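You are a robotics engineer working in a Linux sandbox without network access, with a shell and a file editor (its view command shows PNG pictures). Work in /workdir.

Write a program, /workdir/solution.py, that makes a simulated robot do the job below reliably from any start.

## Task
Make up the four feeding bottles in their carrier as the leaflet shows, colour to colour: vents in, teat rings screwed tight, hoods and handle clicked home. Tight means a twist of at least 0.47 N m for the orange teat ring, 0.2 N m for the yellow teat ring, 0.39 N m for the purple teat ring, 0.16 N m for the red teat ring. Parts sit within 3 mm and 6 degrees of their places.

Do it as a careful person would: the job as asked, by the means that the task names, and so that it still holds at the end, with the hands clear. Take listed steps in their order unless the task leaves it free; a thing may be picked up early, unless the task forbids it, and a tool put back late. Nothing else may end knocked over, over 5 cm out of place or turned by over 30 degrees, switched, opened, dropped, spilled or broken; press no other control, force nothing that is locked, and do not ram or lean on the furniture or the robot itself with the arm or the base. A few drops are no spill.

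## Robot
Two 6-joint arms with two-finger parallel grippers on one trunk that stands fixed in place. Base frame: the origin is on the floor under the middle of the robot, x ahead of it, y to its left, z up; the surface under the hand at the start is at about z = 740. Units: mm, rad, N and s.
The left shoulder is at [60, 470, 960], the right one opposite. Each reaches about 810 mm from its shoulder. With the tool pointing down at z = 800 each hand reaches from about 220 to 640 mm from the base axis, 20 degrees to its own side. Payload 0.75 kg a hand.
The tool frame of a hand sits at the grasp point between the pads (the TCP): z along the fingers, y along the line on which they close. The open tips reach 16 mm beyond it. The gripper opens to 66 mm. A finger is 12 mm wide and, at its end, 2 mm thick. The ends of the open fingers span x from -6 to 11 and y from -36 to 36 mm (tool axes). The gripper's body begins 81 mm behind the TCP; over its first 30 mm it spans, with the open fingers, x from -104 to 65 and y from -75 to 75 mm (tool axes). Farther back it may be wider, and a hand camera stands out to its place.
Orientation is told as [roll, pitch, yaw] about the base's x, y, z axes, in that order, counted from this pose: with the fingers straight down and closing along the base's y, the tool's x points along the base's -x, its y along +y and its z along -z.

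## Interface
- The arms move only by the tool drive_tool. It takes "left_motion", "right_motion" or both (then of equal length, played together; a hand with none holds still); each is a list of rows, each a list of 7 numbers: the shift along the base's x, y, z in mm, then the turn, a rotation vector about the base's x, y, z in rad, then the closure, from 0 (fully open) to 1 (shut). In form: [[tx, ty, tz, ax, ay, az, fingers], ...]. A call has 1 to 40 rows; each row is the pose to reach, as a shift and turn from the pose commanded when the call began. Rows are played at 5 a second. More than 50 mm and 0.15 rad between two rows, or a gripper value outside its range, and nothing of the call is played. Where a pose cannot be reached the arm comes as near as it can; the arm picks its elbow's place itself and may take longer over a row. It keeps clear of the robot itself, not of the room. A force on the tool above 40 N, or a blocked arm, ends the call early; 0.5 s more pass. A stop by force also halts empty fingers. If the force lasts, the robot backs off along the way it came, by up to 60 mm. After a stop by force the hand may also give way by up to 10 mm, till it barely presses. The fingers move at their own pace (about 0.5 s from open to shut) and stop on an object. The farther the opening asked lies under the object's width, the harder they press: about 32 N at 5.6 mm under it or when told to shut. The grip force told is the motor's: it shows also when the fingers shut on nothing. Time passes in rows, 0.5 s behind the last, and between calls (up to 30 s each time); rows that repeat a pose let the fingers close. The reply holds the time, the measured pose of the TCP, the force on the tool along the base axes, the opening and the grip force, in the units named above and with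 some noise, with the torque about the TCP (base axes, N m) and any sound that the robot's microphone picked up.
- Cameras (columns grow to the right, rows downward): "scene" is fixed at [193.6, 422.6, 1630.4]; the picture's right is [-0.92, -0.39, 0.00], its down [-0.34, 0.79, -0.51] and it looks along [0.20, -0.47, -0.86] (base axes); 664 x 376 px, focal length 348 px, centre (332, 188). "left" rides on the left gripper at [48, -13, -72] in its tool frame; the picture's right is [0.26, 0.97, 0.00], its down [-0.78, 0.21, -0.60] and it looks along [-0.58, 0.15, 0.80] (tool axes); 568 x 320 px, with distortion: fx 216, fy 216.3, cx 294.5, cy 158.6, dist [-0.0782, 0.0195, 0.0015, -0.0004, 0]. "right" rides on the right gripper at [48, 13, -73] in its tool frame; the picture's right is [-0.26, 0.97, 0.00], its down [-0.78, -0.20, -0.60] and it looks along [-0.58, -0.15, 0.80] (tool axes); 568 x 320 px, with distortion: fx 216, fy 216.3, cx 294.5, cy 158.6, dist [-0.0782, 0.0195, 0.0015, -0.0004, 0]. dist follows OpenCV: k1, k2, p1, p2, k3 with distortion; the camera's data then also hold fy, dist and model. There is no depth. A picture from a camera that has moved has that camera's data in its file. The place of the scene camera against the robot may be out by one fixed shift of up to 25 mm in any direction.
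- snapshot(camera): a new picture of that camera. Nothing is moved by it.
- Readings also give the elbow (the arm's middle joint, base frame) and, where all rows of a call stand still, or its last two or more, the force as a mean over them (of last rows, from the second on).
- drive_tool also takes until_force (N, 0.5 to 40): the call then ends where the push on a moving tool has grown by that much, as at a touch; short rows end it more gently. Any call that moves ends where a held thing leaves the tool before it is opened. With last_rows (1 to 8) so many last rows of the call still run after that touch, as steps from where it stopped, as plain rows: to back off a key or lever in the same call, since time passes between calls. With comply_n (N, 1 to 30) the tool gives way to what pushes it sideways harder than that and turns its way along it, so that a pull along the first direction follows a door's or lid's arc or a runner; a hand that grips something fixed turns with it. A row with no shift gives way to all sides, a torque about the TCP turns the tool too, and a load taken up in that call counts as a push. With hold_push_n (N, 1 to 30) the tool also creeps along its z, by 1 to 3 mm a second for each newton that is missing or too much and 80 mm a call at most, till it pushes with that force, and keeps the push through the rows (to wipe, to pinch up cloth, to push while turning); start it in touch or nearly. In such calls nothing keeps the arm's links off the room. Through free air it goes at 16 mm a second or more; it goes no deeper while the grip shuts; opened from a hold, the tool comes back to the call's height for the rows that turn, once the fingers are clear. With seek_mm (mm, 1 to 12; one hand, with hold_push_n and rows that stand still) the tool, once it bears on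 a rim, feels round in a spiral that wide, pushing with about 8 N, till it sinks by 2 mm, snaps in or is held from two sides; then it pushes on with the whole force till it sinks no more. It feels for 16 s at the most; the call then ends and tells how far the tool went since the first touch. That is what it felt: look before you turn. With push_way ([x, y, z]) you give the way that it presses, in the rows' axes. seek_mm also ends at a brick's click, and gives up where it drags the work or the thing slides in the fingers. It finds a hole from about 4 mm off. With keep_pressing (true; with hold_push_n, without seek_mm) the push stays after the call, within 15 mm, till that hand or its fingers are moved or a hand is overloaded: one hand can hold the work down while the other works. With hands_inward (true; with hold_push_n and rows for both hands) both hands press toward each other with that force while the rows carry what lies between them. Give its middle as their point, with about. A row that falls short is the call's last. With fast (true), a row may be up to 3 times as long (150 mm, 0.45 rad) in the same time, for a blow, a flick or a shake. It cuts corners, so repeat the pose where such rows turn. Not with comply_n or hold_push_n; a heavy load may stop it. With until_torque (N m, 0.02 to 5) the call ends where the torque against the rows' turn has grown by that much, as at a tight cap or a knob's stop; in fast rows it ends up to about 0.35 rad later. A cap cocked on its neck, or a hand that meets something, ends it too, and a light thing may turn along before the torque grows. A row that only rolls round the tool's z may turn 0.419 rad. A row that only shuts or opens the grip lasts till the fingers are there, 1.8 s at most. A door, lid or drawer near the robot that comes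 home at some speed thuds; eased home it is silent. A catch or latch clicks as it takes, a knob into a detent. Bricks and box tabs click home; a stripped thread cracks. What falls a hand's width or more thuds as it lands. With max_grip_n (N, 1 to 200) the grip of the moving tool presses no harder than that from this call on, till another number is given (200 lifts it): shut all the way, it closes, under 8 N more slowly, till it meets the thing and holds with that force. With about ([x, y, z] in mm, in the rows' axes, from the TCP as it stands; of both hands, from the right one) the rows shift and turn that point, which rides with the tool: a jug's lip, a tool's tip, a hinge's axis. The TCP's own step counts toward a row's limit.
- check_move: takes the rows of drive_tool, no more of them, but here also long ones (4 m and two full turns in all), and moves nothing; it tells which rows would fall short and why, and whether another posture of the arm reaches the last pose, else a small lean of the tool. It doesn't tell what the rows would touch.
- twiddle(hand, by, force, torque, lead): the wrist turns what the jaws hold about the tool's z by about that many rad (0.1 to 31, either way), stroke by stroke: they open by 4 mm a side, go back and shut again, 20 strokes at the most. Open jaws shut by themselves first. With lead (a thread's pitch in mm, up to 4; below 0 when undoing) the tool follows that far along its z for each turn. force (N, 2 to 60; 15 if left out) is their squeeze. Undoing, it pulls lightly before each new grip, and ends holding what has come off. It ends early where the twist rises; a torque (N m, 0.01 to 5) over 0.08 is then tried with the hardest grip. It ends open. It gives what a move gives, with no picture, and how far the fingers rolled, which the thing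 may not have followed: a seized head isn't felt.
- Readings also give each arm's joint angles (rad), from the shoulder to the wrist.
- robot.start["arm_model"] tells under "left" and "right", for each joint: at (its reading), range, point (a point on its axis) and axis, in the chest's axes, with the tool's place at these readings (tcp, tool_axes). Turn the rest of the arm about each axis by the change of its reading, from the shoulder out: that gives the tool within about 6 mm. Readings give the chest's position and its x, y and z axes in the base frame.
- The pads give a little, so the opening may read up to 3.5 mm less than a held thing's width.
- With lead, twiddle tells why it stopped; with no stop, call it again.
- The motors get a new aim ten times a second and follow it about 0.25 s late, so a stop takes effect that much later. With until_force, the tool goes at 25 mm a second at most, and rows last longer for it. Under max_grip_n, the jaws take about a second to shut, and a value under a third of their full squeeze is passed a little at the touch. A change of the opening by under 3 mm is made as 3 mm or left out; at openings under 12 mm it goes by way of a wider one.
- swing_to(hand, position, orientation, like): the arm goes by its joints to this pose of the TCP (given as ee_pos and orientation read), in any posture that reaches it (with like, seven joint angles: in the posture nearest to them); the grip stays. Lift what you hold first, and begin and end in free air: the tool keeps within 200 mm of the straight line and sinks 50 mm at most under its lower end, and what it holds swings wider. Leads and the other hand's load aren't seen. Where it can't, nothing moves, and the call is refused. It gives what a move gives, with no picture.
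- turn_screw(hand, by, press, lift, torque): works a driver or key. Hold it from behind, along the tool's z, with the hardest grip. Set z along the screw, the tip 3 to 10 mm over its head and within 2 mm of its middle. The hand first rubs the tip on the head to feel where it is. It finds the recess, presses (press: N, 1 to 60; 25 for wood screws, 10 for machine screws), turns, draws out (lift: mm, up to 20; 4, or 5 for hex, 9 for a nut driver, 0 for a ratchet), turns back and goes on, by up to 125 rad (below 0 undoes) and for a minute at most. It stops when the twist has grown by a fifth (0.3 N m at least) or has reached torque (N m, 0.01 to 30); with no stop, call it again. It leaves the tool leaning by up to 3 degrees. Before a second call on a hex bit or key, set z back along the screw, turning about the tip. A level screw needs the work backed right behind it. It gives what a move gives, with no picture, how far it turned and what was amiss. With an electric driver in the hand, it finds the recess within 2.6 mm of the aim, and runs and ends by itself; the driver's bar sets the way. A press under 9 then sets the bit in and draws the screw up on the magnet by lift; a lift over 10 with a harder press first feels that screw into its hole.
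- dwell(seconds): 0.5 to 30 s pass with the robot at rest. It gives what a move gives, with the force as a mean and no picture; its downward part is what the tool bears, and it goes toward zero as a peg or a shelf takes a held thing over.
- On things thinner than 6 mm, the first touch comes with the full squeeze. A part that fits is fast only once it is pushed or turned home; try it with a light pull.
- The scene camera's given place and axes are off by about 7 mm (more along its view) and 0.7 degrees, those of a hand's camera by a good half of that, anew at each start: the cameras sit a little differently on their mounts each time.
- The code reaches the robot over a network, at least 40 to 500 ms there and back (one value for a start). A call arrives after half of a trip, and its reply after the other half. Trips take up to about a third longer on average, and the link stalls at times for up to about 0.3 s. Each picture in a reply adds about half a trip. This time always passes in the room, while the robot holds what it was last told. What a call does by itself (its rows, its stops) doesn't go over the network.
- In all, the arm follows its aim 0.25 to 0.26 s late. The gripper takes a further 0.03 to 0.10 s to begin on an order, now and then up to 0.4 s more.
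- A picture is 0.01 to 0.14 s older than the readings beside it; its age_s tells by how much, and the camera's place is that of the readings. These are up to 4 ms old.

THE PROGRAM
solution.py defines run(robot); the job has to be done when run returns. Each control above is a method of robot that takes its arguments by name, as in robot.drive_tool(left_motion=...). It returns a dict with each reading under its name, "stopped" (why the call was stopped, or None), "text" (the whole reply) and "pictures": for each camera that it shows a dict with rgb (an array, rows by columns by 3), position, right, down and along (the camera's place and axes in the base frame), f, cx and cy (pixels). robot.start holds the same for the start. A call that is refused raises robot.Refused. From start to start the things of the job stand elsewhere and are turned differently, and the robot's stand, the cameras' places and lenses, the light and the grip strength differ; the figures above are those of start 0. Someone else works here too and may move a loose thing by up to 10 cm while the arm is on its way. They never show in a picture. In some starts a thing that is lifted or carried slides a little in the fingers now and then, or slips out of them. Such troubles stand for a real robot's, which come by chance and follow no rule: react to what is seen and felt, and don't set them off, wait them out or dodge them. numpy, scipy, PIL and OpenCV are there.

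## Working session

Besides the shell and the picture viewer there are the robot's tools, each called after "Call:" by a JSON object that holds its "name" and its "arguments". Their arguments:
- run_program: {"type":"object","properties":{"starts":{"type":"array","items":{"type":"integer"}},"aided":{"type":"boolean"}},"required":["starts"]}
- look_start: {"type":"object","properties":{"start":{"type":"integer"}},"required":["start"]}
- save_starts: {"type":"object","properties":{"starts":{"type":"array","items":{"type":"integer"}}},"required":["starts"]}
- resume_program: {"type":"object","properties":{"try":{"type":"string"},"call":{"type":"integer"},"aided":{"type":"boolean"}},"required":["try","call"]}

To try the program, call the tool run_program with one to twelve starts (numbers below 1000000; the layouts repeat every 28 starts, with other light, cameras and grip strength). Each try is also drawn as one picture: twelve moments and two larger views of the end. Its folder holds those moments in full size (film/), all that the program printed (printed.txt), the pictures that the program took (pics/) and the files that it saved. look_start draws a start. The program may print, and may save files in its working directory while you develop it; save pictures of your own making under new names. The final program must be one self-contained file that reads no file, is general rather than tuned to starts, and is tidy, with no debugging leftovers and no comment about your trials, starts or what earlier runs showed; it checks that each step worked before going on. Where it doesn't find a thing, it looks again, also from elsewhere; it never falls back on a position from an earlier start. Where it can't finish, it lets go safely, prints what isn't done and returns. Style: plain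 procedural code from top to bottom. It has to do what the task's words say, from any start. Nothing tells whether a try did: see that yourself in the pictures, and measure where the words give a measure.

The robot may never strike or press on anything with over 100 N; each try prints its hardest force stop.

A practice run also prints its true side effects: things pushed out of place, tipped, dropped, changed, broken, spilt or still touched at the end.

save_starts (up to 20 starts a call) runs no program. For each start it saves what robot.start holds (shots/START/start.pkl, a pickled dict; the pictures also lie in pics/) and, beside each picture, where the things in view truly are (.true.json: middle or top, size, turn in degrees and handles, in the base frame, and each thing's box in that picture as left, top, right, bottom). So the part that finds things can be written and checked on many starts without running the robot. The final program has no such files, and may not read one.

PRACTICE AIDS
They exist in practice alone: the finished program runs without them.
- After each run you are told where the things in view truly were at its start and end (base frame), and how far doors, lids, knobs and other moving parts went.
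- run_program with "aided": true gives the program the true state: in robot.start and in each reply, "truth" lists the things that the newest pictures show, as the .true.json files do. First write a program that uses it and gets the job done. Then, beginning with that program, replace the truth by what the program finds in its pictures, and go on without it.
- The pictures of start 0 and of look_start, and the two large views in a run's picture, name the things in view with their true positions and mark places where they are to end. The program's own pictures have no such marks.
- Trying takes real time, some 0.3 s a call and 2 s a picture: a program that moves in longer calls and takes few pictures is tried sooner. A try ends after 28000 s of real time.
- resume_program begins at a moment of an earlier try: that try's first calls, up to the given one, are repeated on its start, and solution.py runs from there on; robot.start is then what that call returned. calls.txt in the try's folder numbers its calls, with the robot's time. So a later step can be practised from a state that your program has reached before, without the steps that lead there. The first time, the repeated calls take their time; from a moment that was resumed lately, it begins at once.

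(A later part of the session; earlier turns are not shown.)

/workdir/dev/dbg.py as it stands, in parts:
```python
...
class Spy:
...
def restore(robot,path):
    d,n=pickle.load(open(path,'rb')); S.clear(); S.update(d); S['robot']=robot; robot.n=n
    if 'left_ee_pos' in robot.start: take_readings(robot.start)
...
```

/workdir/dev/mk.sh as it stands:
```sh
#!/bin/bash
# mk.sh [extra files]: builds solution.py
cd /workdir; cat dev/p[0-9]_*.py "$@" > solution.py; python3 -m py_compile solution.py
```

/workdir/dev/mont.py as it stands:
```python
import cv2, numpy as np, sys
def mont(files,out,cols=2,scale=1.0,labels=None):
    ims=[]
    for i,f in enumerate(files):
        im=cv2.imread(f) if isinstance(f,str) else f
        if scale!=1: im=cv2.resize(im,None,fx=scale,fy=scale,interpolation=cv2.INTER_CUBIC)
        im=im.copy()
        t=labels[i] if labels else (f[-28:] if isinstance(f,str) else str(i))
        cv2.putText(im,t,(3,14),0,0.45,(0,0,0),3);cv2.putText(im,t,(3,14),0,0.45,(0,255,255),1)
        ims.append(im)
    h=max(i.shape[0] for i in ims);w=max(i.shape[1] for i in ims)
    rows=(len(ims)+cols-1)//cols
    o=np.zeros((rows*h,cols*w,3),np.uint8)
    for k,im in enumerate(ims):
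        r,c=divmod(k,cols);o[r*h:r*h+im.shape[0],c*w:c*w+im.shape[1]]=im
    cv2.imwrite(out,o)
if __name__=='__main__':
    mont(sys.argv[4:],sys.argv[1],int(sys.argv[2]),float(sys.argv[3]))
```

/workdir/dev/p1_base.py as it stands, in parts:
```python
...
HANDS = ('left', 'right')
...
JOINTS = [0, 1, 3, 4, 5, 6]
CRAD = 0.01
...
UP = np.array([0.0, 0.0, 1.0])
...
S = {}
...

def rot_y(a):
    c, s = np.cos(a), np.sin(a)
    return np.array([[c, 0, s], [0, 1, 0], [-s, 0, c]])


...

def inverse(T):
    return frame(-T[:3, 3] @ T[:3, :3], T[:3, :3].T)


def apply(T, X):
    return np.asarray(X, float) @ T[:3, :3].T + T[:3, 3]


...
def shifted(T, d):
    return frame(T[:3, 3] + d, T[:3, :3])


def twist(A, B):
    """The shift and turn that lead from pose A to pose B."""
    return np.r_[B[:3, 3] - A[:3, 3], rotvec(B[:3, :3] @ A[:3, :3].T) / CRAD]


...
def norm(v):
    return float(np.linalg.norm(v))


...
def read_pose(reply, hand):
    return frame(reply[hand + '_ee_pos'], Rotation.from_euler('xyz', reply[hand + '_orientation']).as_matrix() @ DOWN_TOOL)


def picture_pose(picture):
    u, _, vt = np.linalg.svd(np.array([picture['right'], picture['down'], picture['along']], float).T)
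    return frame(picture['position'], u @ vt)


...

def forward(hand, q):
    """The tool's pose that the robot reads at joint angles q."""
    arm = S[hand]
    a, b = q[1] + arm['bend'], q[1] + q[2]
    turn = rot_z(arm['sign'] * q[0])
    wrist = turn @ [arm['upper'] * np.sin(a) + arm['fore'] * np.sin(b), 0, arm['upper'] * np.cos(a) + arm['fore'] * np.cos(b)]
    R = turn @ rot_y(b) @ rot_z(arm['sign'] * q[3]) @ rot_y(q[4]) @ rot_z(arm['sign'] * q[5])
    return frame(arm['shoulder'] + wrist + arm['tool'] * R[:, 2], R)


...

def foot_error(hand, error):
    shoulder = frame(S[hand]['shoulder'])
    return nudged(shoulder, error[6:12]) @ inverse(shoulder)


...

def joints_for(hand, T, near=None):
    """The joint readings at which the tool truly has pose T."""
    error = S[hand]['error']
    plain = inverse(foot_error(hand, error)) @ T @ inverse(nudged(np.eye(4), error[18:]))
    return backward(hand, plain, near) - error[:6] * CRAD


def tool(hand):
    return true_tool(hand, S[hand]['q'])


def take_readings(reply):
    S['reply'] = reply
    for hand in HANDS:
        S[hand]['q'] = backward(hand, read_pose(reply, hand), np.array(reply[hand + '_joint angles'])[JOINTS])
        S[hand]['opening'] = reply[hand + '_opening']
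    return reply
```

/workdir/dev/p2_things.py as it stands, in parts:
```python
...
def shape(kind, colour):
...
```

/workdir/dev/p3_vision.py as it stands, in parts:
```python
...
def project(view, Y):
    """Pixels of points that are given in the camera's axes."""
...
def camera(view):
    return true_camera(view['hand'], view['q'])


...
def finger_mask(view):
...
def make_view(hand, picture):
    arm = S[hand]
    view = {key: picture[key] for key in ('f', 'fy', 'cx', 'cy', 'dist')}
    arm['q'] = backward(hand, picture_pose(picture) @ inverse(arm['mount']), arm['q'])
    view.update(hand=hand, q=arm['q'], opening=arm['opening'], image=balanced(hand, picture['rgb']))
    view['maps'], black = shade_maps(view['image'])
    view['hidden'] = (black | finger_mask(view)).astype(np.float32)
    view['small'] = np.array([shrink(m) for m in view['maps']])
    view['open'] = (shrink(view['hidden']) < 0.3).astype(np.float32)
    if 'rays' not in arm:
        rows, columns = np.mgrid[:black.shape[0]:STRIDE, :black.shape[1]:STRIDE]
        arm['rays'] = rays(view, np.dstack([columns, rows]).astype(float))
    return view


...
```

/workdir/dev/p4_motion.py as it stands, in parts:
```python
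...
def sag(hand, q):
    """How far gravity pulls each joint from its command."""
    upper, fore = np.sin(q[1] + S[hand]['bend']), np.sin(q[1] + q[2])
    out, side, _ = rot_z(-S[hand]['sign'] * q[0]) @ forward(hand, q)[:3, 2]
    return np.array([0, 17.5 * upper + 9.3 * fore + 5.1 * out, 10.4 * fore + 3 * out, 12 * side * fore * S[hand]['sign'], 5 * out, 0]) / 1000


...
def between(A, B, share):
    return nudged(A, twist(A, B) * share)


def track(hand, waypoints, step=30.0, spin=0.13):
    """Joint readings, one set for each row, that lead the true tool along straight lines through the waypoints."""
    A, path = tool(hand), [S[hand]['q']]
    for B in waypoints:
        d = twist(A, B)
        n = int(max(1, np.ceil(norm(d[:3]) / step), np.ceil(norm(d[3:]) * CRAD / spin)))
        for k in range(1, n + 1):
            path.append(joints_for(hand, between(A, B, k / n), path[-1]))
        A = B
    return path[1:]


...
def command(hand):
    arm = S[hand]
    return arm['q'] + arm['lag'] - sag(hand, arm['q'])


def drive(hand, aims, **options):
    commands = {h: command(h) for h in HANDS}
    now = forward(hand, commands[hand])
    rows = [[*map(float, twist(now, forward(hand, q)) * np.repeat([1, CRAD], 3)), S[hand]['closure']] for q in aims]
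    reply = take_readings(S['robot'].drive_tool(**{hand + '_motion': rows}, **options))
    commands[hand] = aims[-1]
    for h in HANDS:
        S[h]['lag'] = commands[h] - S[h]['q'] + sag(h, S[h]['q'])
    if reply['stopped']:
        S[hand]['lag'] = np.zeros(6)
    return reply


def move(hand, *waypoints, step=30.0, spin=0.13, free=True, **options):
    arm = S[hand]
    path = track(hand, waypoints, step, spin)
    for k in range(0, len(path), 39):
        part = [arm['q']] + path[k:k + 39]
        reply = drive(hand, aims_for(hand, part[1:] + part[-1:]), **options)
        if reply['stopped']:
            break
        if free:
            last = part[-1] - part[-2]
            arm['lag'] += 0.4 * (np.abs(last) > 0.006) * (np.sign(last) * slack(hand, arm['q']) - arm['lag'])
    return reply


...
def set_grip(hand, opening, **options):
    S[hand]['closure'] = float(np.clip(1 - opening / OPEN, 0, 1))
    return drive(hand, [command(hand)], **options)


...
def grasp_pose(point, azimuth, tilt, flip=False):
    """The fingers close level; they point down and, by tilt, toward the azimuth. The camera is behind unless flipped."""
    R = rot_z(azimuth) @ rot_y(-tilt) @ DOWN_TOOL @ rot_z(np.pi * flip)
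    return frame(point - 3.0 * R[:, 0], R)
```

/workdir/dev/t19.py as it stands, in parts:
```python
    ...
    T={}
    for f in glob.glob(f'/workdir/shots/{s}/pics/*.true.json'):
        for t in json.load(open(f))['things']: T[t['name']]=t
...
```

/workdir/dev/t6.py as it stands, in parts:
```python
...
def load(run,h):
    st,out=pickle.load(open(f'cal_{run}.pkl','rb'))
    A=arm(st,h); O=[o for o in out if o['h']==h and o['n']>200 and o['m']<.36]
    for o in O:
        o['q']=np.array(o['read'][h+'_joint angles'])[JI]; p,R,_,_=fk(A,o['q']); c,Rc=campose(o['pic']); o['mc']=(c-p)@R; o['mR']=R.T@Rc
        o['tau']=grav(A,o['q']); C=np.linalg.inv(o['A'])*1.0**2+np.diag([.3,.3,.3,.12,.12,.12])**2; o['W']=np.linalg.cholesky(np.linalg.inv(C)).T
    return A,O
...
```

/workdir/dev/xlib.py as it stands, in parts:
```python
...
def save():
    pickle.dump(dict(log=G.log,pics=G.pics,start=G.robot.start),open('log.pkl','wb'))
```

```bash
cd /workdir; python3 - <<'E'
import re
s=open('dev/p1_base.py').read()
a=s.index("def rot_y(a):"); b=s.index("def inverse(T):")
s=s[:a]+'''def plane_turn(a, i, j):
    R = np.zeros(np.shape(a) + (3, 3))
    R[..., i, i] = R[..., j, j] = np.cos(a)
    R[..., j, i] = np.sin(a)
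    R[..., i, j] = -R[..., j, i]
    R[..., 3 - i - j, 3 - i - j] = 1
    return R


def rot_y(a):
    return plane_turn(a, 2, 0)


def rot_z(a):
    return plane_turn(a, 0, 1)


def frame(p=(0, 0, 0), R=np.eye(3)):
    T = np.zeros(np.broadcast_shapes(np.shape(p)[:-1], R.shape[:-2]) + (4, 4))
    T[..., :3, :3], T[..., :3, 3], T[..., 3, 3] = R, p, 1
    return T


'''+s[b:]
s=s.replace("return frame(T[:3, 3] + d, T[:3, :3])","return frame(T[..., :3, 3] + d, T[..., :3, :3])")
a=s.index("def forward(hand, q):"); b=s.index("def foot_error(")
s=s[:a]+'''def links(hand, q):
    """The elbow, the wrist and the tool's axes at joint angles q."""
    arm = S[hand]
    q = np.moveaxis(q, -1, 0)
    turn = rot_z(arm['sign'] * q[0])
    forearm = turn @ rot_y(q[1] + q[2])
    elbow = arm['shoulder'] + arm['upper'] * (turn @ rot_y(q[1] + arm['bend']))[..., 2]
    R = forearm @ rot_z(arm['sign'] * q[3]) @ rot_y(q[4]) @ rot_z(arm['sign'] * q[5])
    return elbow, elbow + arm['fore'] * forearm[..., 2], R


def forward(hand, q):
    """The tool's pose that the robot reads at joint angles q."""
    _, wrist, R = links(hand, q)
    return frame(wrist + S[hand]['tool'] * R[..., 2], R)


def backward(hand, T):
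    """The joint angles for a pose as it is read; the arm is stretched if the pose is too far."""
    arm = S[hand]
    x, y, z = np.moveaxis(T[..., :3, 3] - arm['tool'] * T[..., :3, 2] - arm['shoulder'], -1, 0)
    u, f = arm['upper'], arm['fore']
    azimuth = np.arctan2(y, x)
    elbow = np.arccos(np.clip((x * x + y * y + z * z - u * u - f * f) / (2 * u * f), -1, 1))
    a = np.arctan2(np.hypot(x, y), z) - np.arctan2(f * np.sin(elbow), u + f * np.cos(elbow))
    M = rot_y(-a - elbow) @ rot_z(-azimuth) @ T[..., :3, :3]
    return np.stack([arm['sign'] * azimuth, a - arm['bend'], elbow + arm['bend'],
                     arm['sign'] * np.arctan2(M[..., 1, 2], M[..., 0, 2]), np.arccos(np.clip(M[..., 2, 2], -1, 1)),
                     arm['sign'] * np.arctan2(M[..., 2, 1], -M[..., 2, 0])], -1)


'''+s[b:]
s=s.replace("def joints_for(hand, T, near=None):","def joints_for(hand, T):").replace("backward(hand, plain, near)","backward(hand, plain)")
s=s.replace("backward(hand, read_pose(reply, hand), np.array(reply[hand + '_joint angles'])[JOINTS])","backward(hand, read_pose(reply, hand))")
open('dev/p1_base.py','w').write(s)
s=open('dev/p3_vision.py').read()
s=s.replace("inverse(arm['mount']), arm['q'])","inverse(arm['mount']))")
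open('dev/p3_vision.py','w').write(s)
s=open('dev/p4_motion.py').read()
s=s.replace("joints_for(hand, between(A, B, k / n), path[-1])","joints_for(hand, between(A, B, k / n))")
a=s.index("def drive("); b=s.index("def move(")
s=s[:a]+'''def paced(hand, aims):
    """The aims with as many put between them as the rows' limits ask for."""
    rows = [command(hand)]
    for aim in aims:
        start, n = rows[-1], 1
        while True:
            steps = start + np.linspace(0, 1, n + 1)[:, None] * (aim - start)
            poses = forward(hand, steps)
            d = np.array([twist(A, B) for A, B in zip(poses, poses[1:])])
            only_rolls = np.abs(aim - start)[:5].max() < 0.004
            if np.linalg.norm(d[:, :3], axis=1).max() < 48 and np.linalg.norm(d[:, 3:], axis=1).max() < (40 if only_rolls else 14.5):
                break
            n += 1
        rows.extend(steps[1:])
    return rows[1:]


def drive(hand, aims, **options):
    aims = paced(hand, aims)
    for k in range(0, len(aims), 40):
        commands = {h: command(h) for h in HANDS}
        now = forward(hand, commands[hand])
        rows = [[*map(float, twist(now, forward(hand, q)) * np.repeat([1, CRAD], 3)), S[hand]['closure']] for q in aims[k:k + 40]]
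        reply = take_readings(S['robot'].drive_tool(**{hand + '_motion': rows}, **options))
        commands[hand] = aims[k:k + 40][-1]
        for h in HANDS:
            S[h]['lag'] = commands[h] - S[h]['q'] + sag(h, S[h]['q'])
        if reply['stopped']:
            S[hand]['lag'] = np.zeros(6)
            break
    return reply


'''+s[b:]
open('dev/p4_motion.py','w').write(s)
E
cat > dev/x8.py <<'E'
def jmove(h,T):
    q0=S[h]['q']; q1=joints_for(h,T); print(h,q0*10,q1*10); drive(h,[q1-sag(h,q1)])
def run(robot):
    robot=Spy(robot); restore(robot,'/workdir/runs/013_start25/ck_tight.pkl'); out=[]
    try:
        L,R='left','right'
        set_grip(R,66); move(R,shifted(tool(R),UP*80)); set_grip(L,66); G=tool(L); move(L,shifted(G,-G[:3,2]*70+UP*30))
        jmove(L,grasp_pose(np.array([310,230,1150.]),-1.2,-.15))
        G=grasp_pose(np.array([420,70,1030.]),1.6,1.45); jmove(R,shifted(tool(R),[-20,-50,60])); jmove(R,G)
        for op in (66,46):
            set_grip(R,op)
            for a in (np.linspace(-2.9,2.9,16) if op==66 else np.linspace(2.7,-2.7,7)):
                c=command(R); drive(R,[np.r_[c[:5],a]]*2)
                v=make_view(L,robot.snapshot(camera=L)['pictures'][L]); out.append(dict(view={k:v[k] for k in('f','fy','cx','cy','dist','image')},mask=finger_mask(v),C=camera(v),T=tool(R),op=S[R]['opening'],q=S[R]['q']))
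        pickle.dump(out,open('carve.pkl','wb'))
    finally: pass
E
dev/mk.sh dev/dbg.py dev/x8.py; cat > dev/t20.py <<'E'
exec(open('/workdir/dev/dv.py').read())
d,n=pickle.load(open('/workdir/runs/013_start25/ck_tight.pkl','rb')); S.update(d)
print(S['left']['q'],S['right']['q'],S['left']['limits'],S['left']['bend'])
for h in HANDS: print(backward(h,forward(h,S[h]['q'])))
print(joints_for('right',grasp_pose(np.array([420,70,1030.]),1.6,1.45)),joints_for('left',grasp_pose(np.array([310,230,1150.]),-1.2,-.15)))
G=tool('left'); print(joints_for('left',shifted(G,-G[:3,2]*70+UP*30)))
E
cd dev; python3 t20.py
```

```text
[ 0.86  0.8   1.97  2.77  1.04 -3.06] [ 0.99  1.03  0.54  0.02  1.56 -0.56] [[-3.05  3.05]
 [-1.82  1.22]
 [ 0.03  3.11]
 [-3.05  3.05]
 [-1.83  2.2 ]
 [-3.05  3.05]] 0.1960306935576705
[ 0.86  0.8   1.97  2.77  1.04 -3.06]
[ 0.99  1.03  0.54  0.02  1.56 -0.56]
[ 0.74  0.61  1.36  1.79  0.83 -2.06] [ 0.82  0.14  1.11 -0.12  2.06 -0.47]
[ 0.79  0.58  2.27  2.72  1.12 -3.07]
```

```bash
cd /workdir; python3 - <<'E'
s=open('dev/p1_base.py').read()
s=s.replace('''def backward(hand, T):
    """The joint angles for a pose as it is read; the arm is stretched if the pose is too far."""''','''def backward(hand, T, side):
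    """The joint angles for a pose as it is read, the wrist bent to the side that this sign tells; stretched if too far."""''')
s=s.replace('''    M = rot_y(-a - elbow) @ rot_z(-azimuth) @ T[..., :3, :3]
''','''    M = rot_y(-a - elbow) @ rot_z(-azimuth) @ T[..., :3, :3]
    side = np.copysign(1, side)
''')
s=s.replace('''                     arm['sign'] * np.arctan2(M[..., 1, 2], M[..., 0, 2]), np.arccos(np.clip(M[..., 2, 2], -1, 1)),
                     arm['sign'] * np.arctan2(M[..., 2, 1], -M[..., 2, 0])], -1)''','''                     arm['sign'] * np.arctan2(side * M[..., 1, 2], side * M[..., 0, 2]),
                     side * np.arccos(np.clip(M[..., 2, 2], -1, 1)),
                     arm['sign'] * np.arctan2(side * M[..., 2, 1], -side * M[..., 2, 0])], -1)''')
s=s.replace("def joints_for(hand, T):","def joints_for(hand, T, side):").replace("backward(hand, plain)","backward(hand, plain, side)")
s=s.replace("backward(hand, read_pose(reply, hand))","backward(hand, read_pose(reply, hand), reply[hand + '_joint angles'][JOINTS[4]])")
open('dev/p1_base.py','w').write(s)
s=open('dev/p3_vision.py').read()
s=s.replace("inverse(arm['mount']))","inverse(arm['mount']), arm['q'][4])")
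open('dev/p3_vision.py','w').write(s)
s=open('dev/p4_motion.py').read()
s=s.replace("joints_for(hand, between(A, B, k / n))","joints_for(hand, between(A, B, k / n), path[-1][4])")
open('dev/p4_motion.py','w').write(s)
s=open('dev/x8.py').read()
s=s.replace("joints_for(h,T)","joints_for(h,T,1)").replace("-G[:3,2]*70+UP*30))","-G[:3,2]*70+UP*5)); move(L,shifted(tool(L),UP*100))")
open('dev/x8.py','w').write(s)
E
dev/mk.sh dev/dbg.py dev/x8.py
```

```text
(no output)
```

Call:
{"name": "resume_program", "arguments": {"try": "013_start25", "call": 165, "aided": true}}

```text
start 25: the program ran to its end; ended at 258 s after 56 calls; force stops 1, the hardest at 40 N; side effects: none; picture: runs/016_start25/film.png
truly, at the start (base frame, mm): bottle carrier middle [428.0, -18.0, 758.0], turned -82.0 degrees; orange banded bottle middle [481.0, 211.0, 800.0], turned -97.0 degrees; vent tube middle [413.0, 363.0, 755.0], turned 44.0 degrees; yellow banded bottle middle [498.0, 342.0, 800.0], turned -97.0 degrees; vent tube middle [404.0, 318.0, 755.0], turned -90.0 degrees; purple banded bottle middle [473.0, 146.0, 800.0], turned -97.0 degrees; vent tube middle [337.0, 211.0, 755.0], turned 165.0 degrees; red banded bottle middle [489.0, 277.0, 800.0], turned -97.0 degrees; vent tube middle [368.0, 159.0, 781.0], turned 83.0 degrees; orange teat ring middle [345.0, -269.0, 772.0], turned 90.0 degrees; orange hood middle [428.0, -401.0, 768.0], turned 90.0 degrees; yellow teat ring middle [344.0, -401.0, 772.0], turned 90.0 degrees; yellow hood middle [428.0, -335.0, 768.0], turned 90.0 degrees; purple teat ring middle [345.0, -203.0, 772.0], turned 90.0 degrees; purple hood middle [429.0, -269.0, 768.0], turned 90.0 degrees; red teat ring middle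 [344.0, -335.0, 772.0], turned 90.0 degrees
truly, at the end (base frame, mm): bottle carrier middle [430.0, -15.0, 758.0], turned -84.0 degrees; orange banded bottle middle [481.0, 211.0, 800.0], turned -97.0 degrees; purple banded bottle middle [379.0, 25.0, 802.0], turned -95.0 degrees; vent tube middle [337.0, 211.0, 755.0], turned 165.0 degrees; vent tube middle [380.0, 26.0, 825.0], turned 67.0 degrees; orange teat ring middle [345.0, -269.0, 772.0], turned 90.0 degrees; orange hood middle [428.0, -401.0, 768.0], turned 90.0 degrees; yellow teat ring middle [344.0, -401.0, 772.0], turned 90.0 degrees; yellow hood middle [428.0, -335.0, 768.0], turned 90.0 degrees; purple teat ring middle [379.0, 25.0, 874.0], turned -41.0 degrees; purple hood middle [429.0, -269.0, 768.0], turned 90.0 degrees; red teat ring middle [344.0, -335.0, 772.0], turned 90.0 degrees; red hood middle [429.0, -203.0, 768.0], turned 90.0 degrees; carrier handle middle [489.0, -302.0, 841.0], turned -90.0 degrees; bottle tray middle [435.0, 250.0, 762.0], turned -97.0 degrees; feeding bottle leaflet middle [748.0, -42.0, 873.0], turned -82.0 degrees
left [  8.    3.4  22.2  26.1   8.4 -28.8] [ 8.2  1.4 11.1 -1.2 20.6 -4.7]
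right [10.   9.5  2.4  0.8 17.9 -4. ] [ 9.8  5.8  7.1  0.8 16.8 -4.2]
right [10.   7.5  5.3  0.9 17.2 -3.1] [  7.4   6.1  13.6  17.9   8.3 -20.6]
```

```bash
cd /workdir; grep -n "stop" runs/016_start25/calls.txt | head -3; cat > dev/t21.py <<'E'
exec(open('/workdir/dev/dv.py').read())
D=pickle.load(open('/workdir/runs/016_start25/carve.pkl','rb'))
ims=[]
for d in D[:16:2]+D[17:18]:
    im=(np.clip(d['view']['image'],0,1)[...,::-1]**.5*255).astype(np.uint8).copy()
    for p in ((0,0,0),(0,0,-81),(0,0,-200),(48,13,-73)):
        uv=project(d['view'],apply(inverse(d['C'])@d['T'],p)); cv2.circle(im,tuple(np.int32(uv)),2,(0,0,255),-1)
    ims.append(im[:260,90:500])
cv2.imwrite('/workdir/v/a.png',np.vstack([np.hstack(ims[k:k+3]) for k in (0,3,6)]))
print([np.round(d['q'][5],2) for d in D])
E
cd dev; python3 t21.py
```

```text
[np.float64(-2.91), np.float64(-2.52), np.float64(-2.13), np.float64(-1.74), np.float64(-1.36), np.float64(-0.98), np.float64(-0.6), np.float64(-0.22), np.float64(0.17), np.float64(0.53), np.float64(0.92), np.float64(1.3), np.float64(1.69), np.float64(2.09), np.float64(2.47), np.float64(2.87), np.float64(2.68), np.float64(1.77), np.float64(0.86), np.float64(-0.02), np.float64(-0.9), np.float64(-1.79), np.float64(-2.7)]
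```

View /workdir/v/a.png

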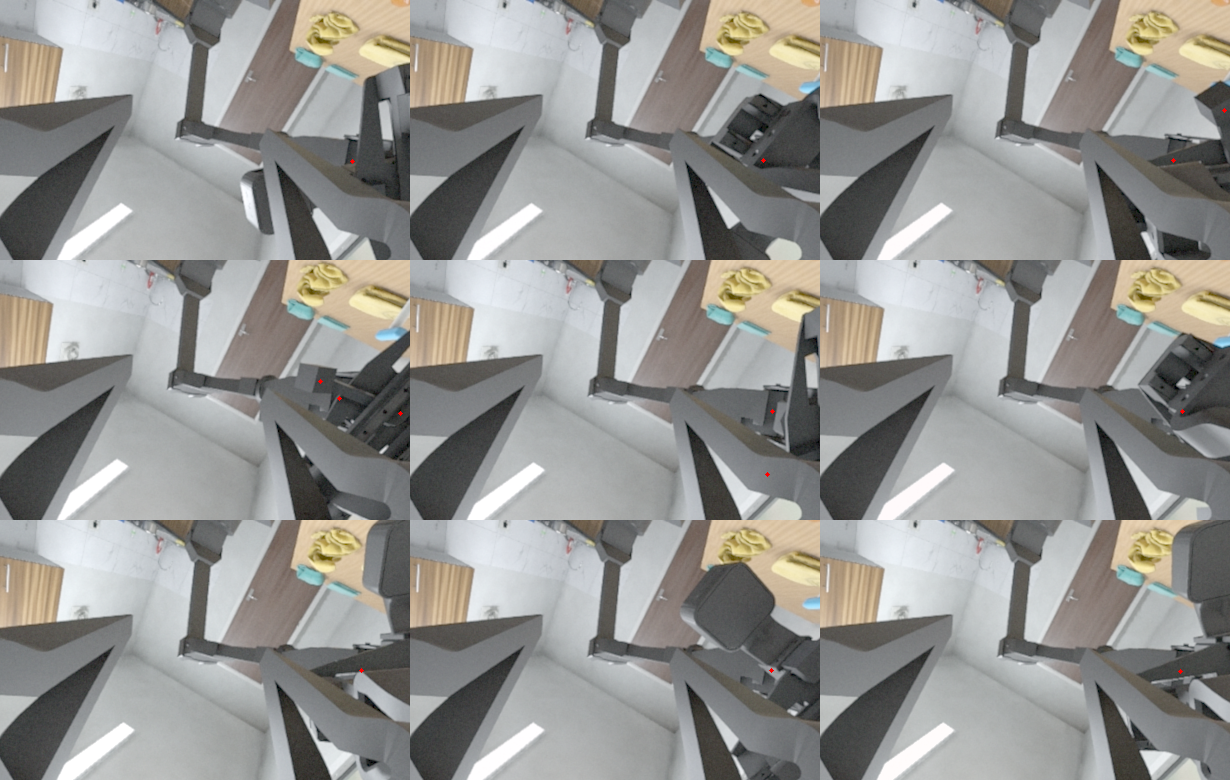

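```bash
cd /workdir; python3 - <<'E'
s=open('dev/x8.py').read()
s=s.replace("move(R,shifted(tool(R),UP*80));","move(R,shifted(tool(R),UP*80)); jmove(R,grasp_pose(np.array([330,-200,1050.]),.8,0));")
s=s.replace("jmove(R,shifted(tool(R),[-20,-50,60])); ","")
s=s.replace("drive(h,[q1-sag(h,q1)])","print(drive(h,[q1-sag(h,q1)])['stopped'])")
s=s.replace("[310,230,1150.]),-1.2,-.15)","[300,200,1160.]),-1.15,-.2)")
open('dev/x8.py','w').write(s)
E
dev/mk.sh dev/dbg.py dev/x8.py; cat >> dev/t20.py <<'E'
print(joints_for('left',grasp_pose(np.array([300,200,1160.]),-1.15,-.2),1))
E
sed -i '/^for h in HANDS/d;/^print(joints_for(.right/d;/^G=tool/d' dev/t20.py; cd dev; python3 t20.py | tail -1
```

```text
[ 0.89  0.26  0.92 -0.12  2.19 -0.36]
```

Call:
{"name": "resume_program", "arguments": {"try": "013_start25", "call": 165, "aided": true}}

```text
start 25: the program ran to its end; ended at 262 s after 56 calls; force stops 0; side effects: none; picture: runs/017_start25/film.png
truly, at the start (base frame, mm): bottle carrier middle [428.0, -18.0, 758.0], turned -82.0 degrees; orange banded bottle middle [481.0, 211.0, 800.0], turned -97.0 degrees; vent tube middle [413.0, 363.0, 755.0], turned 44.0 degrees; yellow banded bottle middle [498.0, 342.0, 800.0], turned -97.0 degrees; vent tube middle [404.0, 318.0, 755.0], turned -90.0 degrees; purple banded bottle middle [473.0, 146.0, 800.0], turned -97.0 degrees; vent tube middle [337.0, 211.0, 755.0], turned 165.0 degrees; red banded bottle middle [489.0, 277.0, 800.0], turned -97.0 degrees; vent tube middle [368.0, 159.0, 781.0], turned 83.0 degrees; orange teat ring middle [345.0, -269.0, 772.0], turned 90.0 degrees; orange hood middle [428.0, -401.0, 768.0], turned 90.0 degrees; yellow teat ring middle [344.0, -401.0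, 772.0], turned 90.0 degrees; yellow hood middle [428.0, -335.0, 768.0], turned 90.0 degrees; purple teat ring middle [345.0, -203.0, 772.0], turned 90.0 degrees; purple hood middle [429.0, -269.0, 768.0], turned 90.0 degrees; red teat ring middle [344.0, -335.0, 772.0], turned 90.0 degrees
truly, at the end (base frame, mm): bottle carrier middle [430.0, -15.0, 758.0], turned -84.0 degrees; orange banded bottle middle [481.0, 211.0, 800.0], turned -97.0 degrees; vent tube middle [413.0, 363.0, 755.0], turned 44.0 degrees; yellow banded bottle middle [498.0, 342.0, 800.0], turned -97.0 degrees; vent tube middle [404.0, 318.0, 755.0], turned -90.0 degrees; purple banded bottle middle [379.0, 25.0, 802.0], turned -95.0 degrees; vent tube middle [337.0, 211.0, 755.0], turned 165.0 degrees; red banded bottle middle [489.0, 276.0, 800.0], turned -97.0 degrees; vent tube middle [380.0, 26.0, 825.0], turned 67.0 degrees; orange teat ring middle [345.0, -269.0, 772.0], turned 90.0 degrees; orange hood middle [428.0, -401.0, 768.0], turned 90.0 degrees; yellow teat ring middle [344.0, -401.0, 772.0], turned 90.0 degrees; yellow hood middle [428.0, -335.0, 768.0], turned 90.0 degrees; purple teat ring middle [379.0, 25.0, 874.0], turned -41.0 degrees; purple hood middle [429.0, -269.0, 768.0], turned 90.0 degrees; red teat ring middle [344.0, -335.0, 772.0], turned 90.0 degrees
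right [ 9.9 10.5  2.4  0.2 18.4 -5.3] [ 7.8  0.8 15.1  0.2 15.4 -0.7]
None
left [  8.    3.4  22.2  26.1   8.4 -28.9] [ 8.9  2.6  9.2 -1.2 21.9 -3.6]
None
right [ 7.8  0.9 15.1  0.2 15.4 -0.8] [  7.4   6.1  13.6  17.9   8.3 -20.6]
None
```

```bash
cd /workdir/dev; sed -i 's/016_start25/017_start25/' t21.py; python3 t21.py >/dev/null
```

```text
(no output)
```

View /workdir/v/a.png

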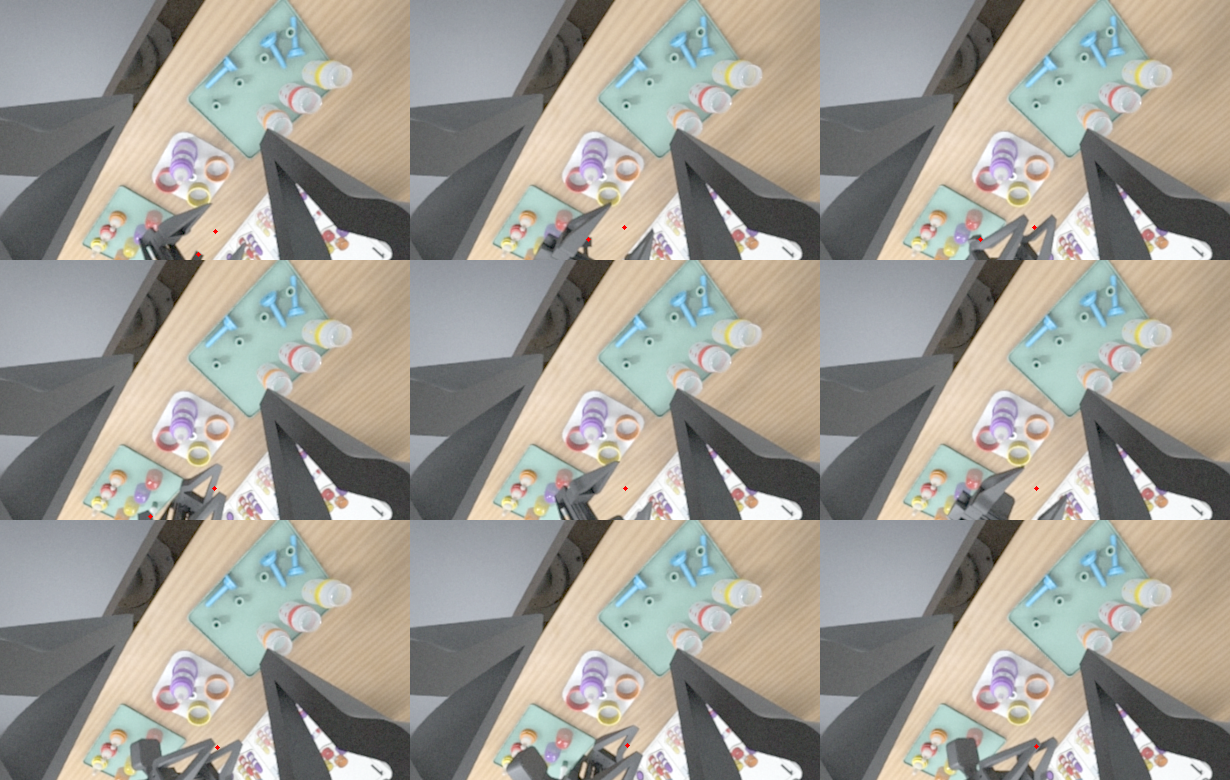

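```bash
cd /workdir; sed -i 's/\[300,200,1160.\]),-1.15,-.2)/[375,60,1205.]),-1.0,.55)/' dev/x8.py; dev/mk.sh dev/dbg.py dev/x8.py; cd dev; sed -i 's/017_start25/018_start25/; s/im\[:260,90:500\]/im[:220,60:470]/' t21.py
```

```text
(no output)
```

Call:
{"name": "resume_program", "arguments": {"try": "013_start25", "call": 165, "aided": true}}

```text
start 25: the program ran to its end; ended at 261 s after 56 calls; force stops 0; side effects: none; picture: runs/018_start25/film.png
truly, at the start (base frame, mm): bottle carrier middle [428.0, -18.0, 758.0], turned -82.0 degrees; orange banded bottle middle [481.0, 211.0, 800.0], turned -97.0 degrees; vent tube middle [413.0, 363.0, 755.0], turned 44.0 degrees; yellow banded bottle middle [498.0, 342.0, 800.0], turned -97.0 degrees; vent tube middle [404.0, 318.0, 755.0], turned -90.0 degrees; purple banded bottle middle [473.0, 146.0, 800.0], turned -97.0 degrees; vent tube middle [337.0, 211.0, 755.0], turned 165.0 degrees; red banded bottle middle [489.0, 277.0, 800.0], turned -97.0 degrees; vent tube middle [368.0, 159.0, 781.0], turned 83.0 degrees; orange teat ring middle [345.0, -269.0, 772.0], turned 90.0 degrees; orange hood middle [428.0, -401.0, 768.0], turned 90.0 degrees; yellow teat ring middle [344.0, -401.0, 772.0], turned 90.0 degrees; yellow hood middle [428.0, -335.0, 768.0], turned 90.0 degrees; purple teat ring middle [345.0, -203.0, 772.0], turned 90.0 degrees; purple hood middle [429.0, -269.0, 768.0], turned 90.0 degrees; red teat ring middle [344.0, -335.0, 772.0], turned 90.0 degrees
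truly, at the end (base frame, mm): bottle carrier middle [430.0, -15.0, 758.0], turned -84.0 degrees; orange banded bottle middle [481.0, 211.0, 800.0], turned -97.0 degrees; purple banded bottle middle [379.0, 25.0, 802.0], turned -95.0 degrees; vent tube middle [337.0, 211.0, 755.0], turned 165.0 degrees; vent tube middle [380.0, 26.0, 825.0], turned 67.0 degrees; orange teat ring middle [345.0, -269.0, 772.0], turned 90.0 degrees; orange hood middle [428.0, -401.0, 768.0], turned 90.0 degrees; yellow teat ring middle [344.0, -401.0, 772.0], turned 90.0 degrees; yellow hood middle [428.0, -335.0, 768.0], turned 90.0 degrees; purple teat ring middle [379.0, 25.0, 874.0], turned -41.0 degrees; purple hood middle [429.0, -269.0, 768.0], turned 90.0 degrees; red teat ring middle [344.0, -335.0, 772.0], turned 90.0 degrees; red hood middle [429.0, -203.0, 768.0], turned 90.0 degrees; carrier handle middle [489.0, -302.0, 841.0], turned -90.0 degrees; bottle tray middle [435.0, 250.0, 762.0], turned -97.0 degrees; feeding bottle leaflet middle [748.0, -42.0, 873.0], turned -82.0 degrees
right [ 9.9 10.3  2.7  0.2 18.2 -5.3] [ 7.8  0.8 15.1  0.2 15.4 -0.7]
None
left [  8.    3.4  22.2  26.2   8.4 -28.9] [ 9.1  4.   6.1  0.  16.2 -1.4]
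None
right [ 7.8  1.  15.2  0.3 15.4 -0.9] [  7.4   6.1  13.6  17.9   8.3 -20.6]
None
```

```bash
cd /workdir/dev; python3 t21.py >/dev/null
```

```text
(no output)
```

View /workdir/v/a.png

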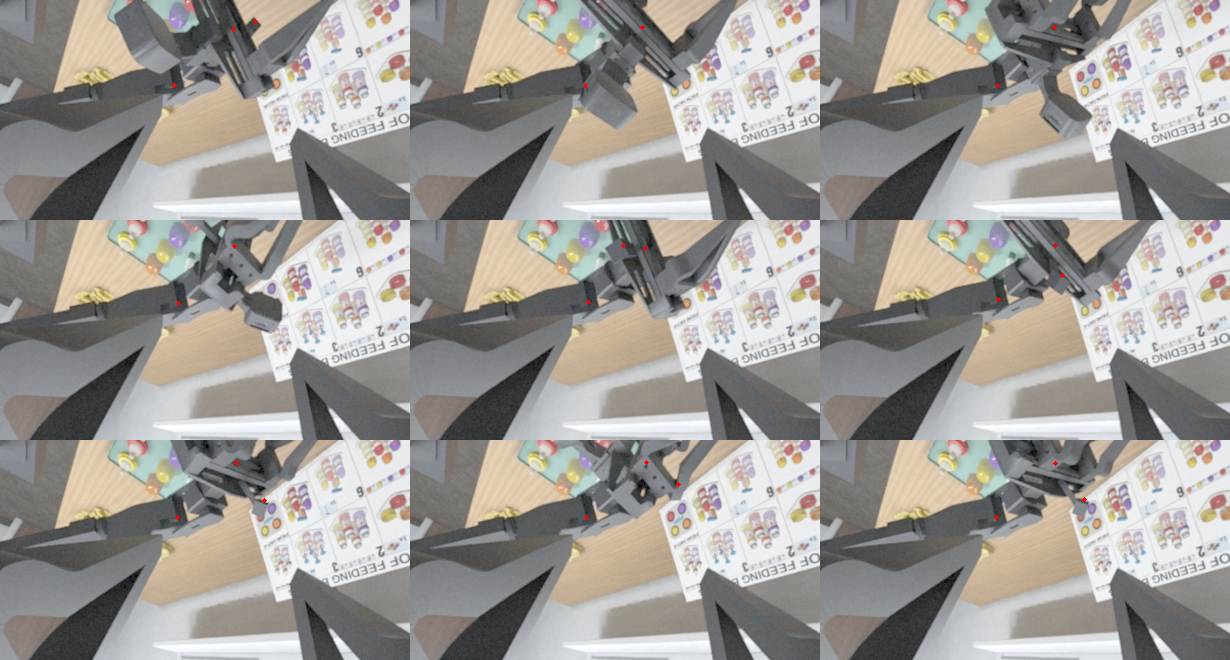

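```bash
cd /workdir/dev; cat > t22.py <<'E'
exec(open('/workdir/dev/dv.py').read())
g=np.mgrid[-120:91:2,-100:101:2,-230:31:2].astype(np.float32); X=g.reshape(3,-1).T; votes=np.zeros(len(X),np.int8)
for run in ('017','018'):
    D=pickle.load(open(f'/workdir/runs/{run}_start25/carve.pkl','rb'))
    for d in D[:16]:
        im=d['view']['image']; h,s,v=cv2.split(cv2.cvtColor(im,cv2.COLOR_RGB2HSV))
        free=((v>.42)|((s>.3)&(v>.15)))&~d['mask']
        Y=apply(inverse(d['C'])@d['T'],X); uv=np.round(project(d['view'],Y)).astype(int)
        ok=(uv[:,0]>=0)&(uv[:,0]<568)&(uv[:,1]>=0)&(uv[:,1]<320)&(Y[:,2]>20)
        votes[ok]+=free[uv[ok,1],uv[ok,0]]
V=(votes<2).reshape(g.shape[1:]); np.save('vox.npy',V)
def show(M,x0,y0,name):
    im=cv2.resize(np.uint8(255-np.clip(M*4+60*(M>0),0,220)),None,fx=4,fy=4,interpolation=cv2.INTER_NEAREST); im=cv2.cvtColor(im,8)
    for v in range(-240,121,20):
        a=(v-x0)*2+2; b=(v-y0)*2+2
        cv2.line(im,(a,0),(a,999),(255,150,0) if v else (0,0,255),1); cv2.line(im,(0,b),(999,b),(255,150,0) if v else (0,0,255),1)
        cv2.putText(im,str(v),(a,10),0,.33,(0,0,200)); cv2.putText(im,str(v),(0,b),0,.33,(0,0,200))
    return im
a=show(V.sum(1).T,-120,-230,'xz'); b=show(V.sum(0).T,-100,-230,'yz'); c=show(V[:,:,40:88].sum(2).T,-120,-100,'xy')
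c=np.pad(c,((0,a.shape[0]-c.shape[0]),(0,0),(0,0)))
cv2.imwrite('/workdir/v/a.png',np.hstack([a,b,c]))
E
python3 t22.py
```

```text
(no output)
```

View /workdir/v/a.png

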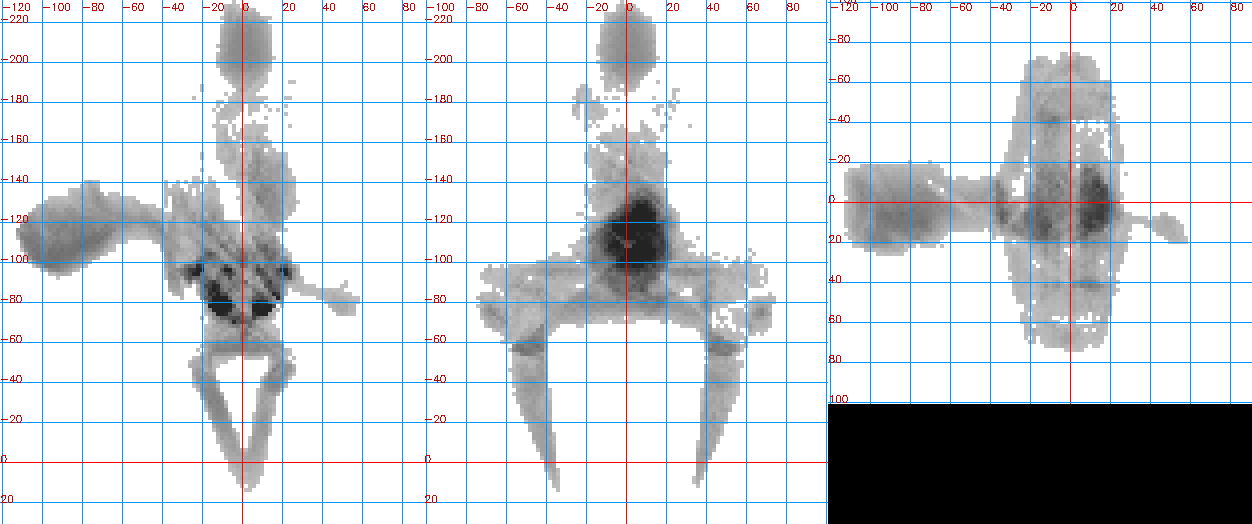

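```bash
cd /workdir/dev
cat > t23.py <<'E'
exec(open('/workdir/dev/dv.py').read())
for run in ('005_start25','006_start25','006_start26','006_start3','014_start25'):
    L=pickle.load(open(f'/workdir/runs/{run}/log.pkl','rb')); L=L['log'] if isinstance(L,dict) else L
    for i,e in enumerate(L):
        r=e[-1] if isinstance(e,tuple) else e
        if not isinstance(r,dict): continue
        for t in r.get('truth') or []:
            if 'handle' in t['name'] and r.get('pictures'):
                b=t['box']; print(run,i,list(r['pictures']),t['centre'],t['size'],t['yaw'],t['tilt'],b)
E
python3 t23.py | head -50
```

```text
Traceback (most recent call last):
  File "/workdir/dev/t23.py", line 9, in <module>
    b=t['box']; print(run,i,list(r['pictures']),t['centre'],t['size'],t['yaw'],t['tilt'],b)
      ~^^^^^^^
KeyError: 'box'
```

```bash
cd /workdir/dev; cat > t23.py <<'E'
exec(open('/workdir/dev/dv.py').read())
ims=[]
for run in ('005_start25','006_start25','006_start26','006_start3','014_start25'):
    L=pickle.load(open(f'/workdir/runs/{run}/log.pkl','rb')); L=L['log'] if isinstance(L,dict) else L
    for i,e in enumerate(L):
        r=e[-1] if isinstance(e,tuple) else e
        if not isinstance(r,dict): continue
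        for t in r.get('truth') or []:
            if 'handle' in t['name'] and r.get('pictures') and 'right' in r['pictures']:
                p=r['pictures']['right']; C=picture_pose(p); Y=apply(inverse(C),[np.array(t['centre'])+UP*z for z in(-97,0,97)]); uv=project(p,Y)
                print(run,i,t['centre'],t['size'],t['yaw'],t['tilt'],np.linalg.norm(Y,axis=1).round(),uv.round().ravel())
E
python3 t23.py | cut -c1-170 | head -40
```

```text
014_start25 20 [514.0, -300.0, 841.0] [72.0, 20.0, 194.0] -101.0 3 [375. 280. 187.] [297. -40. 280. -37. 246. -29.]
```

```bash
cd /workdir/dev; cat > t23.py <<'E'
exec(open('/workdir/dev/dv.py').read())
out=[]
for run in ('005_start25','006_start25','009_start25','010_start25'):
    L=pickle.load(open(f'/workdir/runs/{run}/log.pkl','rb')); L=L['log'] if isinstance(L,dict) else L
    for i,e in enumerate(L):
        for r in (e if isinstance(e,(tuple,list)) else [e]+list(e.values())):
            if not isinstance(r,dict): continue
            for p in list((r.get('pictures') or {}).values())+([r] if 'rgb' in r else []):
                if 'dist' not in p: continue
                C=picture_pose(p); Y=apply(inverse(C),[np.array([489,-302,841.])+UP*z for z in(-97,0,97)]); uv=project(p,Y)
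                if (Y[:,2]>50).all() and (uv>0).all() and (uv<(568,320)).all(): out.append((norm(uv[0]-uv[2]),run,i,p['rgb'],uv))
out.sort(key=lambda o:-o[0]); ims=[]
for l,run,i,rgb,uv in out[:6]:
    print(l,run,i); c=uv.mean(0); h=int(l*.5+35); im=cv2.getRectSubPix(rgb,(2*h,2*h),tuple(c)); ims.append(cv2.resize(im[...,::-1],(400,400),interpolation=cv2.INTER_CUBIC))
cv2.imwrite('/workdir/v/a.png',np.vstack([np.hstack(ims[:3]),np.hstack(ims[3:6])]))
E
python3 t23.py
```

```text
163.5668782151484 009_start25 5
123.38759861868392 009_start25 3
106.38446865847969 010_start25 36
106.27324205884197 010_start25 27
106.23451189352949 010_start25 21
105.97672704516356 010_start25 13
```

View /workdir/v/a.png

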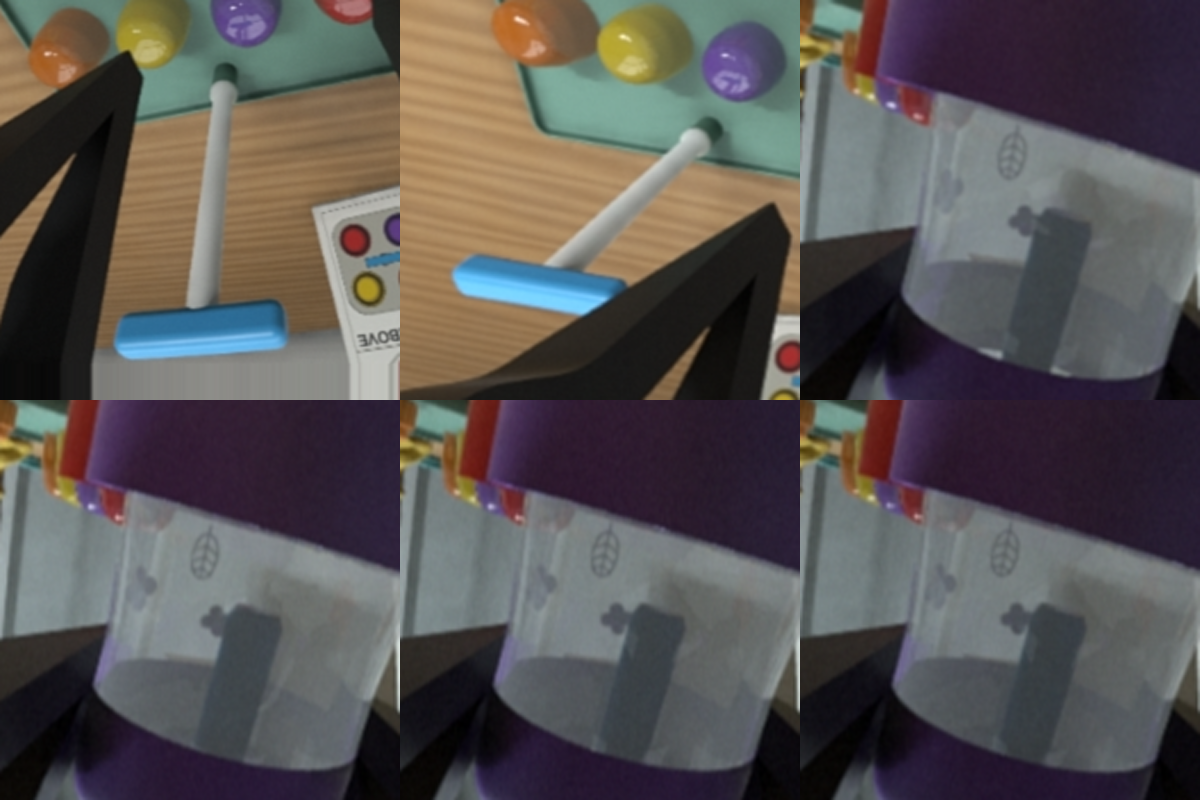

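```bash
cd /workdir/dev; cat > t24.py <<'E'
exec(open('/workdir/dev/dv.py').read())
ims=[]
for run,k,z,y0,y1 in (('017',6,752,-460,440),):
    d=pickle.load(open(f'/workdir/runs/{run}_start25/carve.pkl','rb'))[k]
    x,y=np.mgrid[700:250:-.75,y1:y0:-.75]; uv=project(d['view'],apply(inverse(d['C']),np.dstack([x,y,0*x+z]))).astype(np.float32)
    im=cv2.remap((np.clip(d['view']['image'],0,1)[...,::-1]**.7*255).astype(np.uint8),uv[...,0],uv[...,1],cv2.INTER_CUBIC)
    for v in range(-450,750,50):
        a=int((y1-v)/.75); b=int((700-v)/.75); cv2.line(im,(a,0),(a,999),(0,0,0),1); cv2.line(im,(0,b),(1999,b),(0,0,0),1); cv2.putText(im,str(v),(a,10),0,.35,(0,0,255)); cv2.putText(im,str(v),(0,b),0,.35,(0,0,255))
    ims.append(im)
cv2.imwrite('/workdir/v/a.png',np.vstack(ims))
import collections
for s in range(28):
    T=[t for f in glob.glob(f'/workdir/shots/{s}/pics/*.true.json') for t in json.load(open(f))['things']]
    c=[t for t in T if t['name']=='bottle carrier'][0]; o={t['name']:t for t in T if not any(w in t['name'] for w in('ring','hood','banded','vent','bottle carrier'))}
    print(s,c['centre'][:2],c['yaw'],[(n[:14],np.int32(np.array(t['centre'])-[*c['centre'][:2],0]).tolist(),t['size'],t['yaw']) for n,t in o.items() if 'leaf' in n or s<3])
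E
python3 t24.py | tr -d ' ' | sed 's/\.0//g'
```

```text
0[510,-38]93[]
1[499,-36]-90[]
2[344,133]-98[]
3[412,12]173[]
4[506,-37]-1[]
5[528,64]-89[]
6[472,4]-81[]
7[467,45]-88[]
8[436,49]-96[]
9[499,-39]17[]
10[443,131]-177[]
11[445,-52]91[]
12[492,-45]1[]
13[480,-20]-3[]
14[480,118]-178[]
15[369,29]-4[]
16[440,-38]107[]
17[545,37]94[]
18[503,-26]84[]
19[445,48]-109[]
20[476,-19]-99[]
21[366,47]95[]
22[537,122]-89[]
23[477,-50]-11[]
24[357,116]170[]
25[428,-18]-82[]
26[417,9]-89[]
27[545,19]-94[]
```

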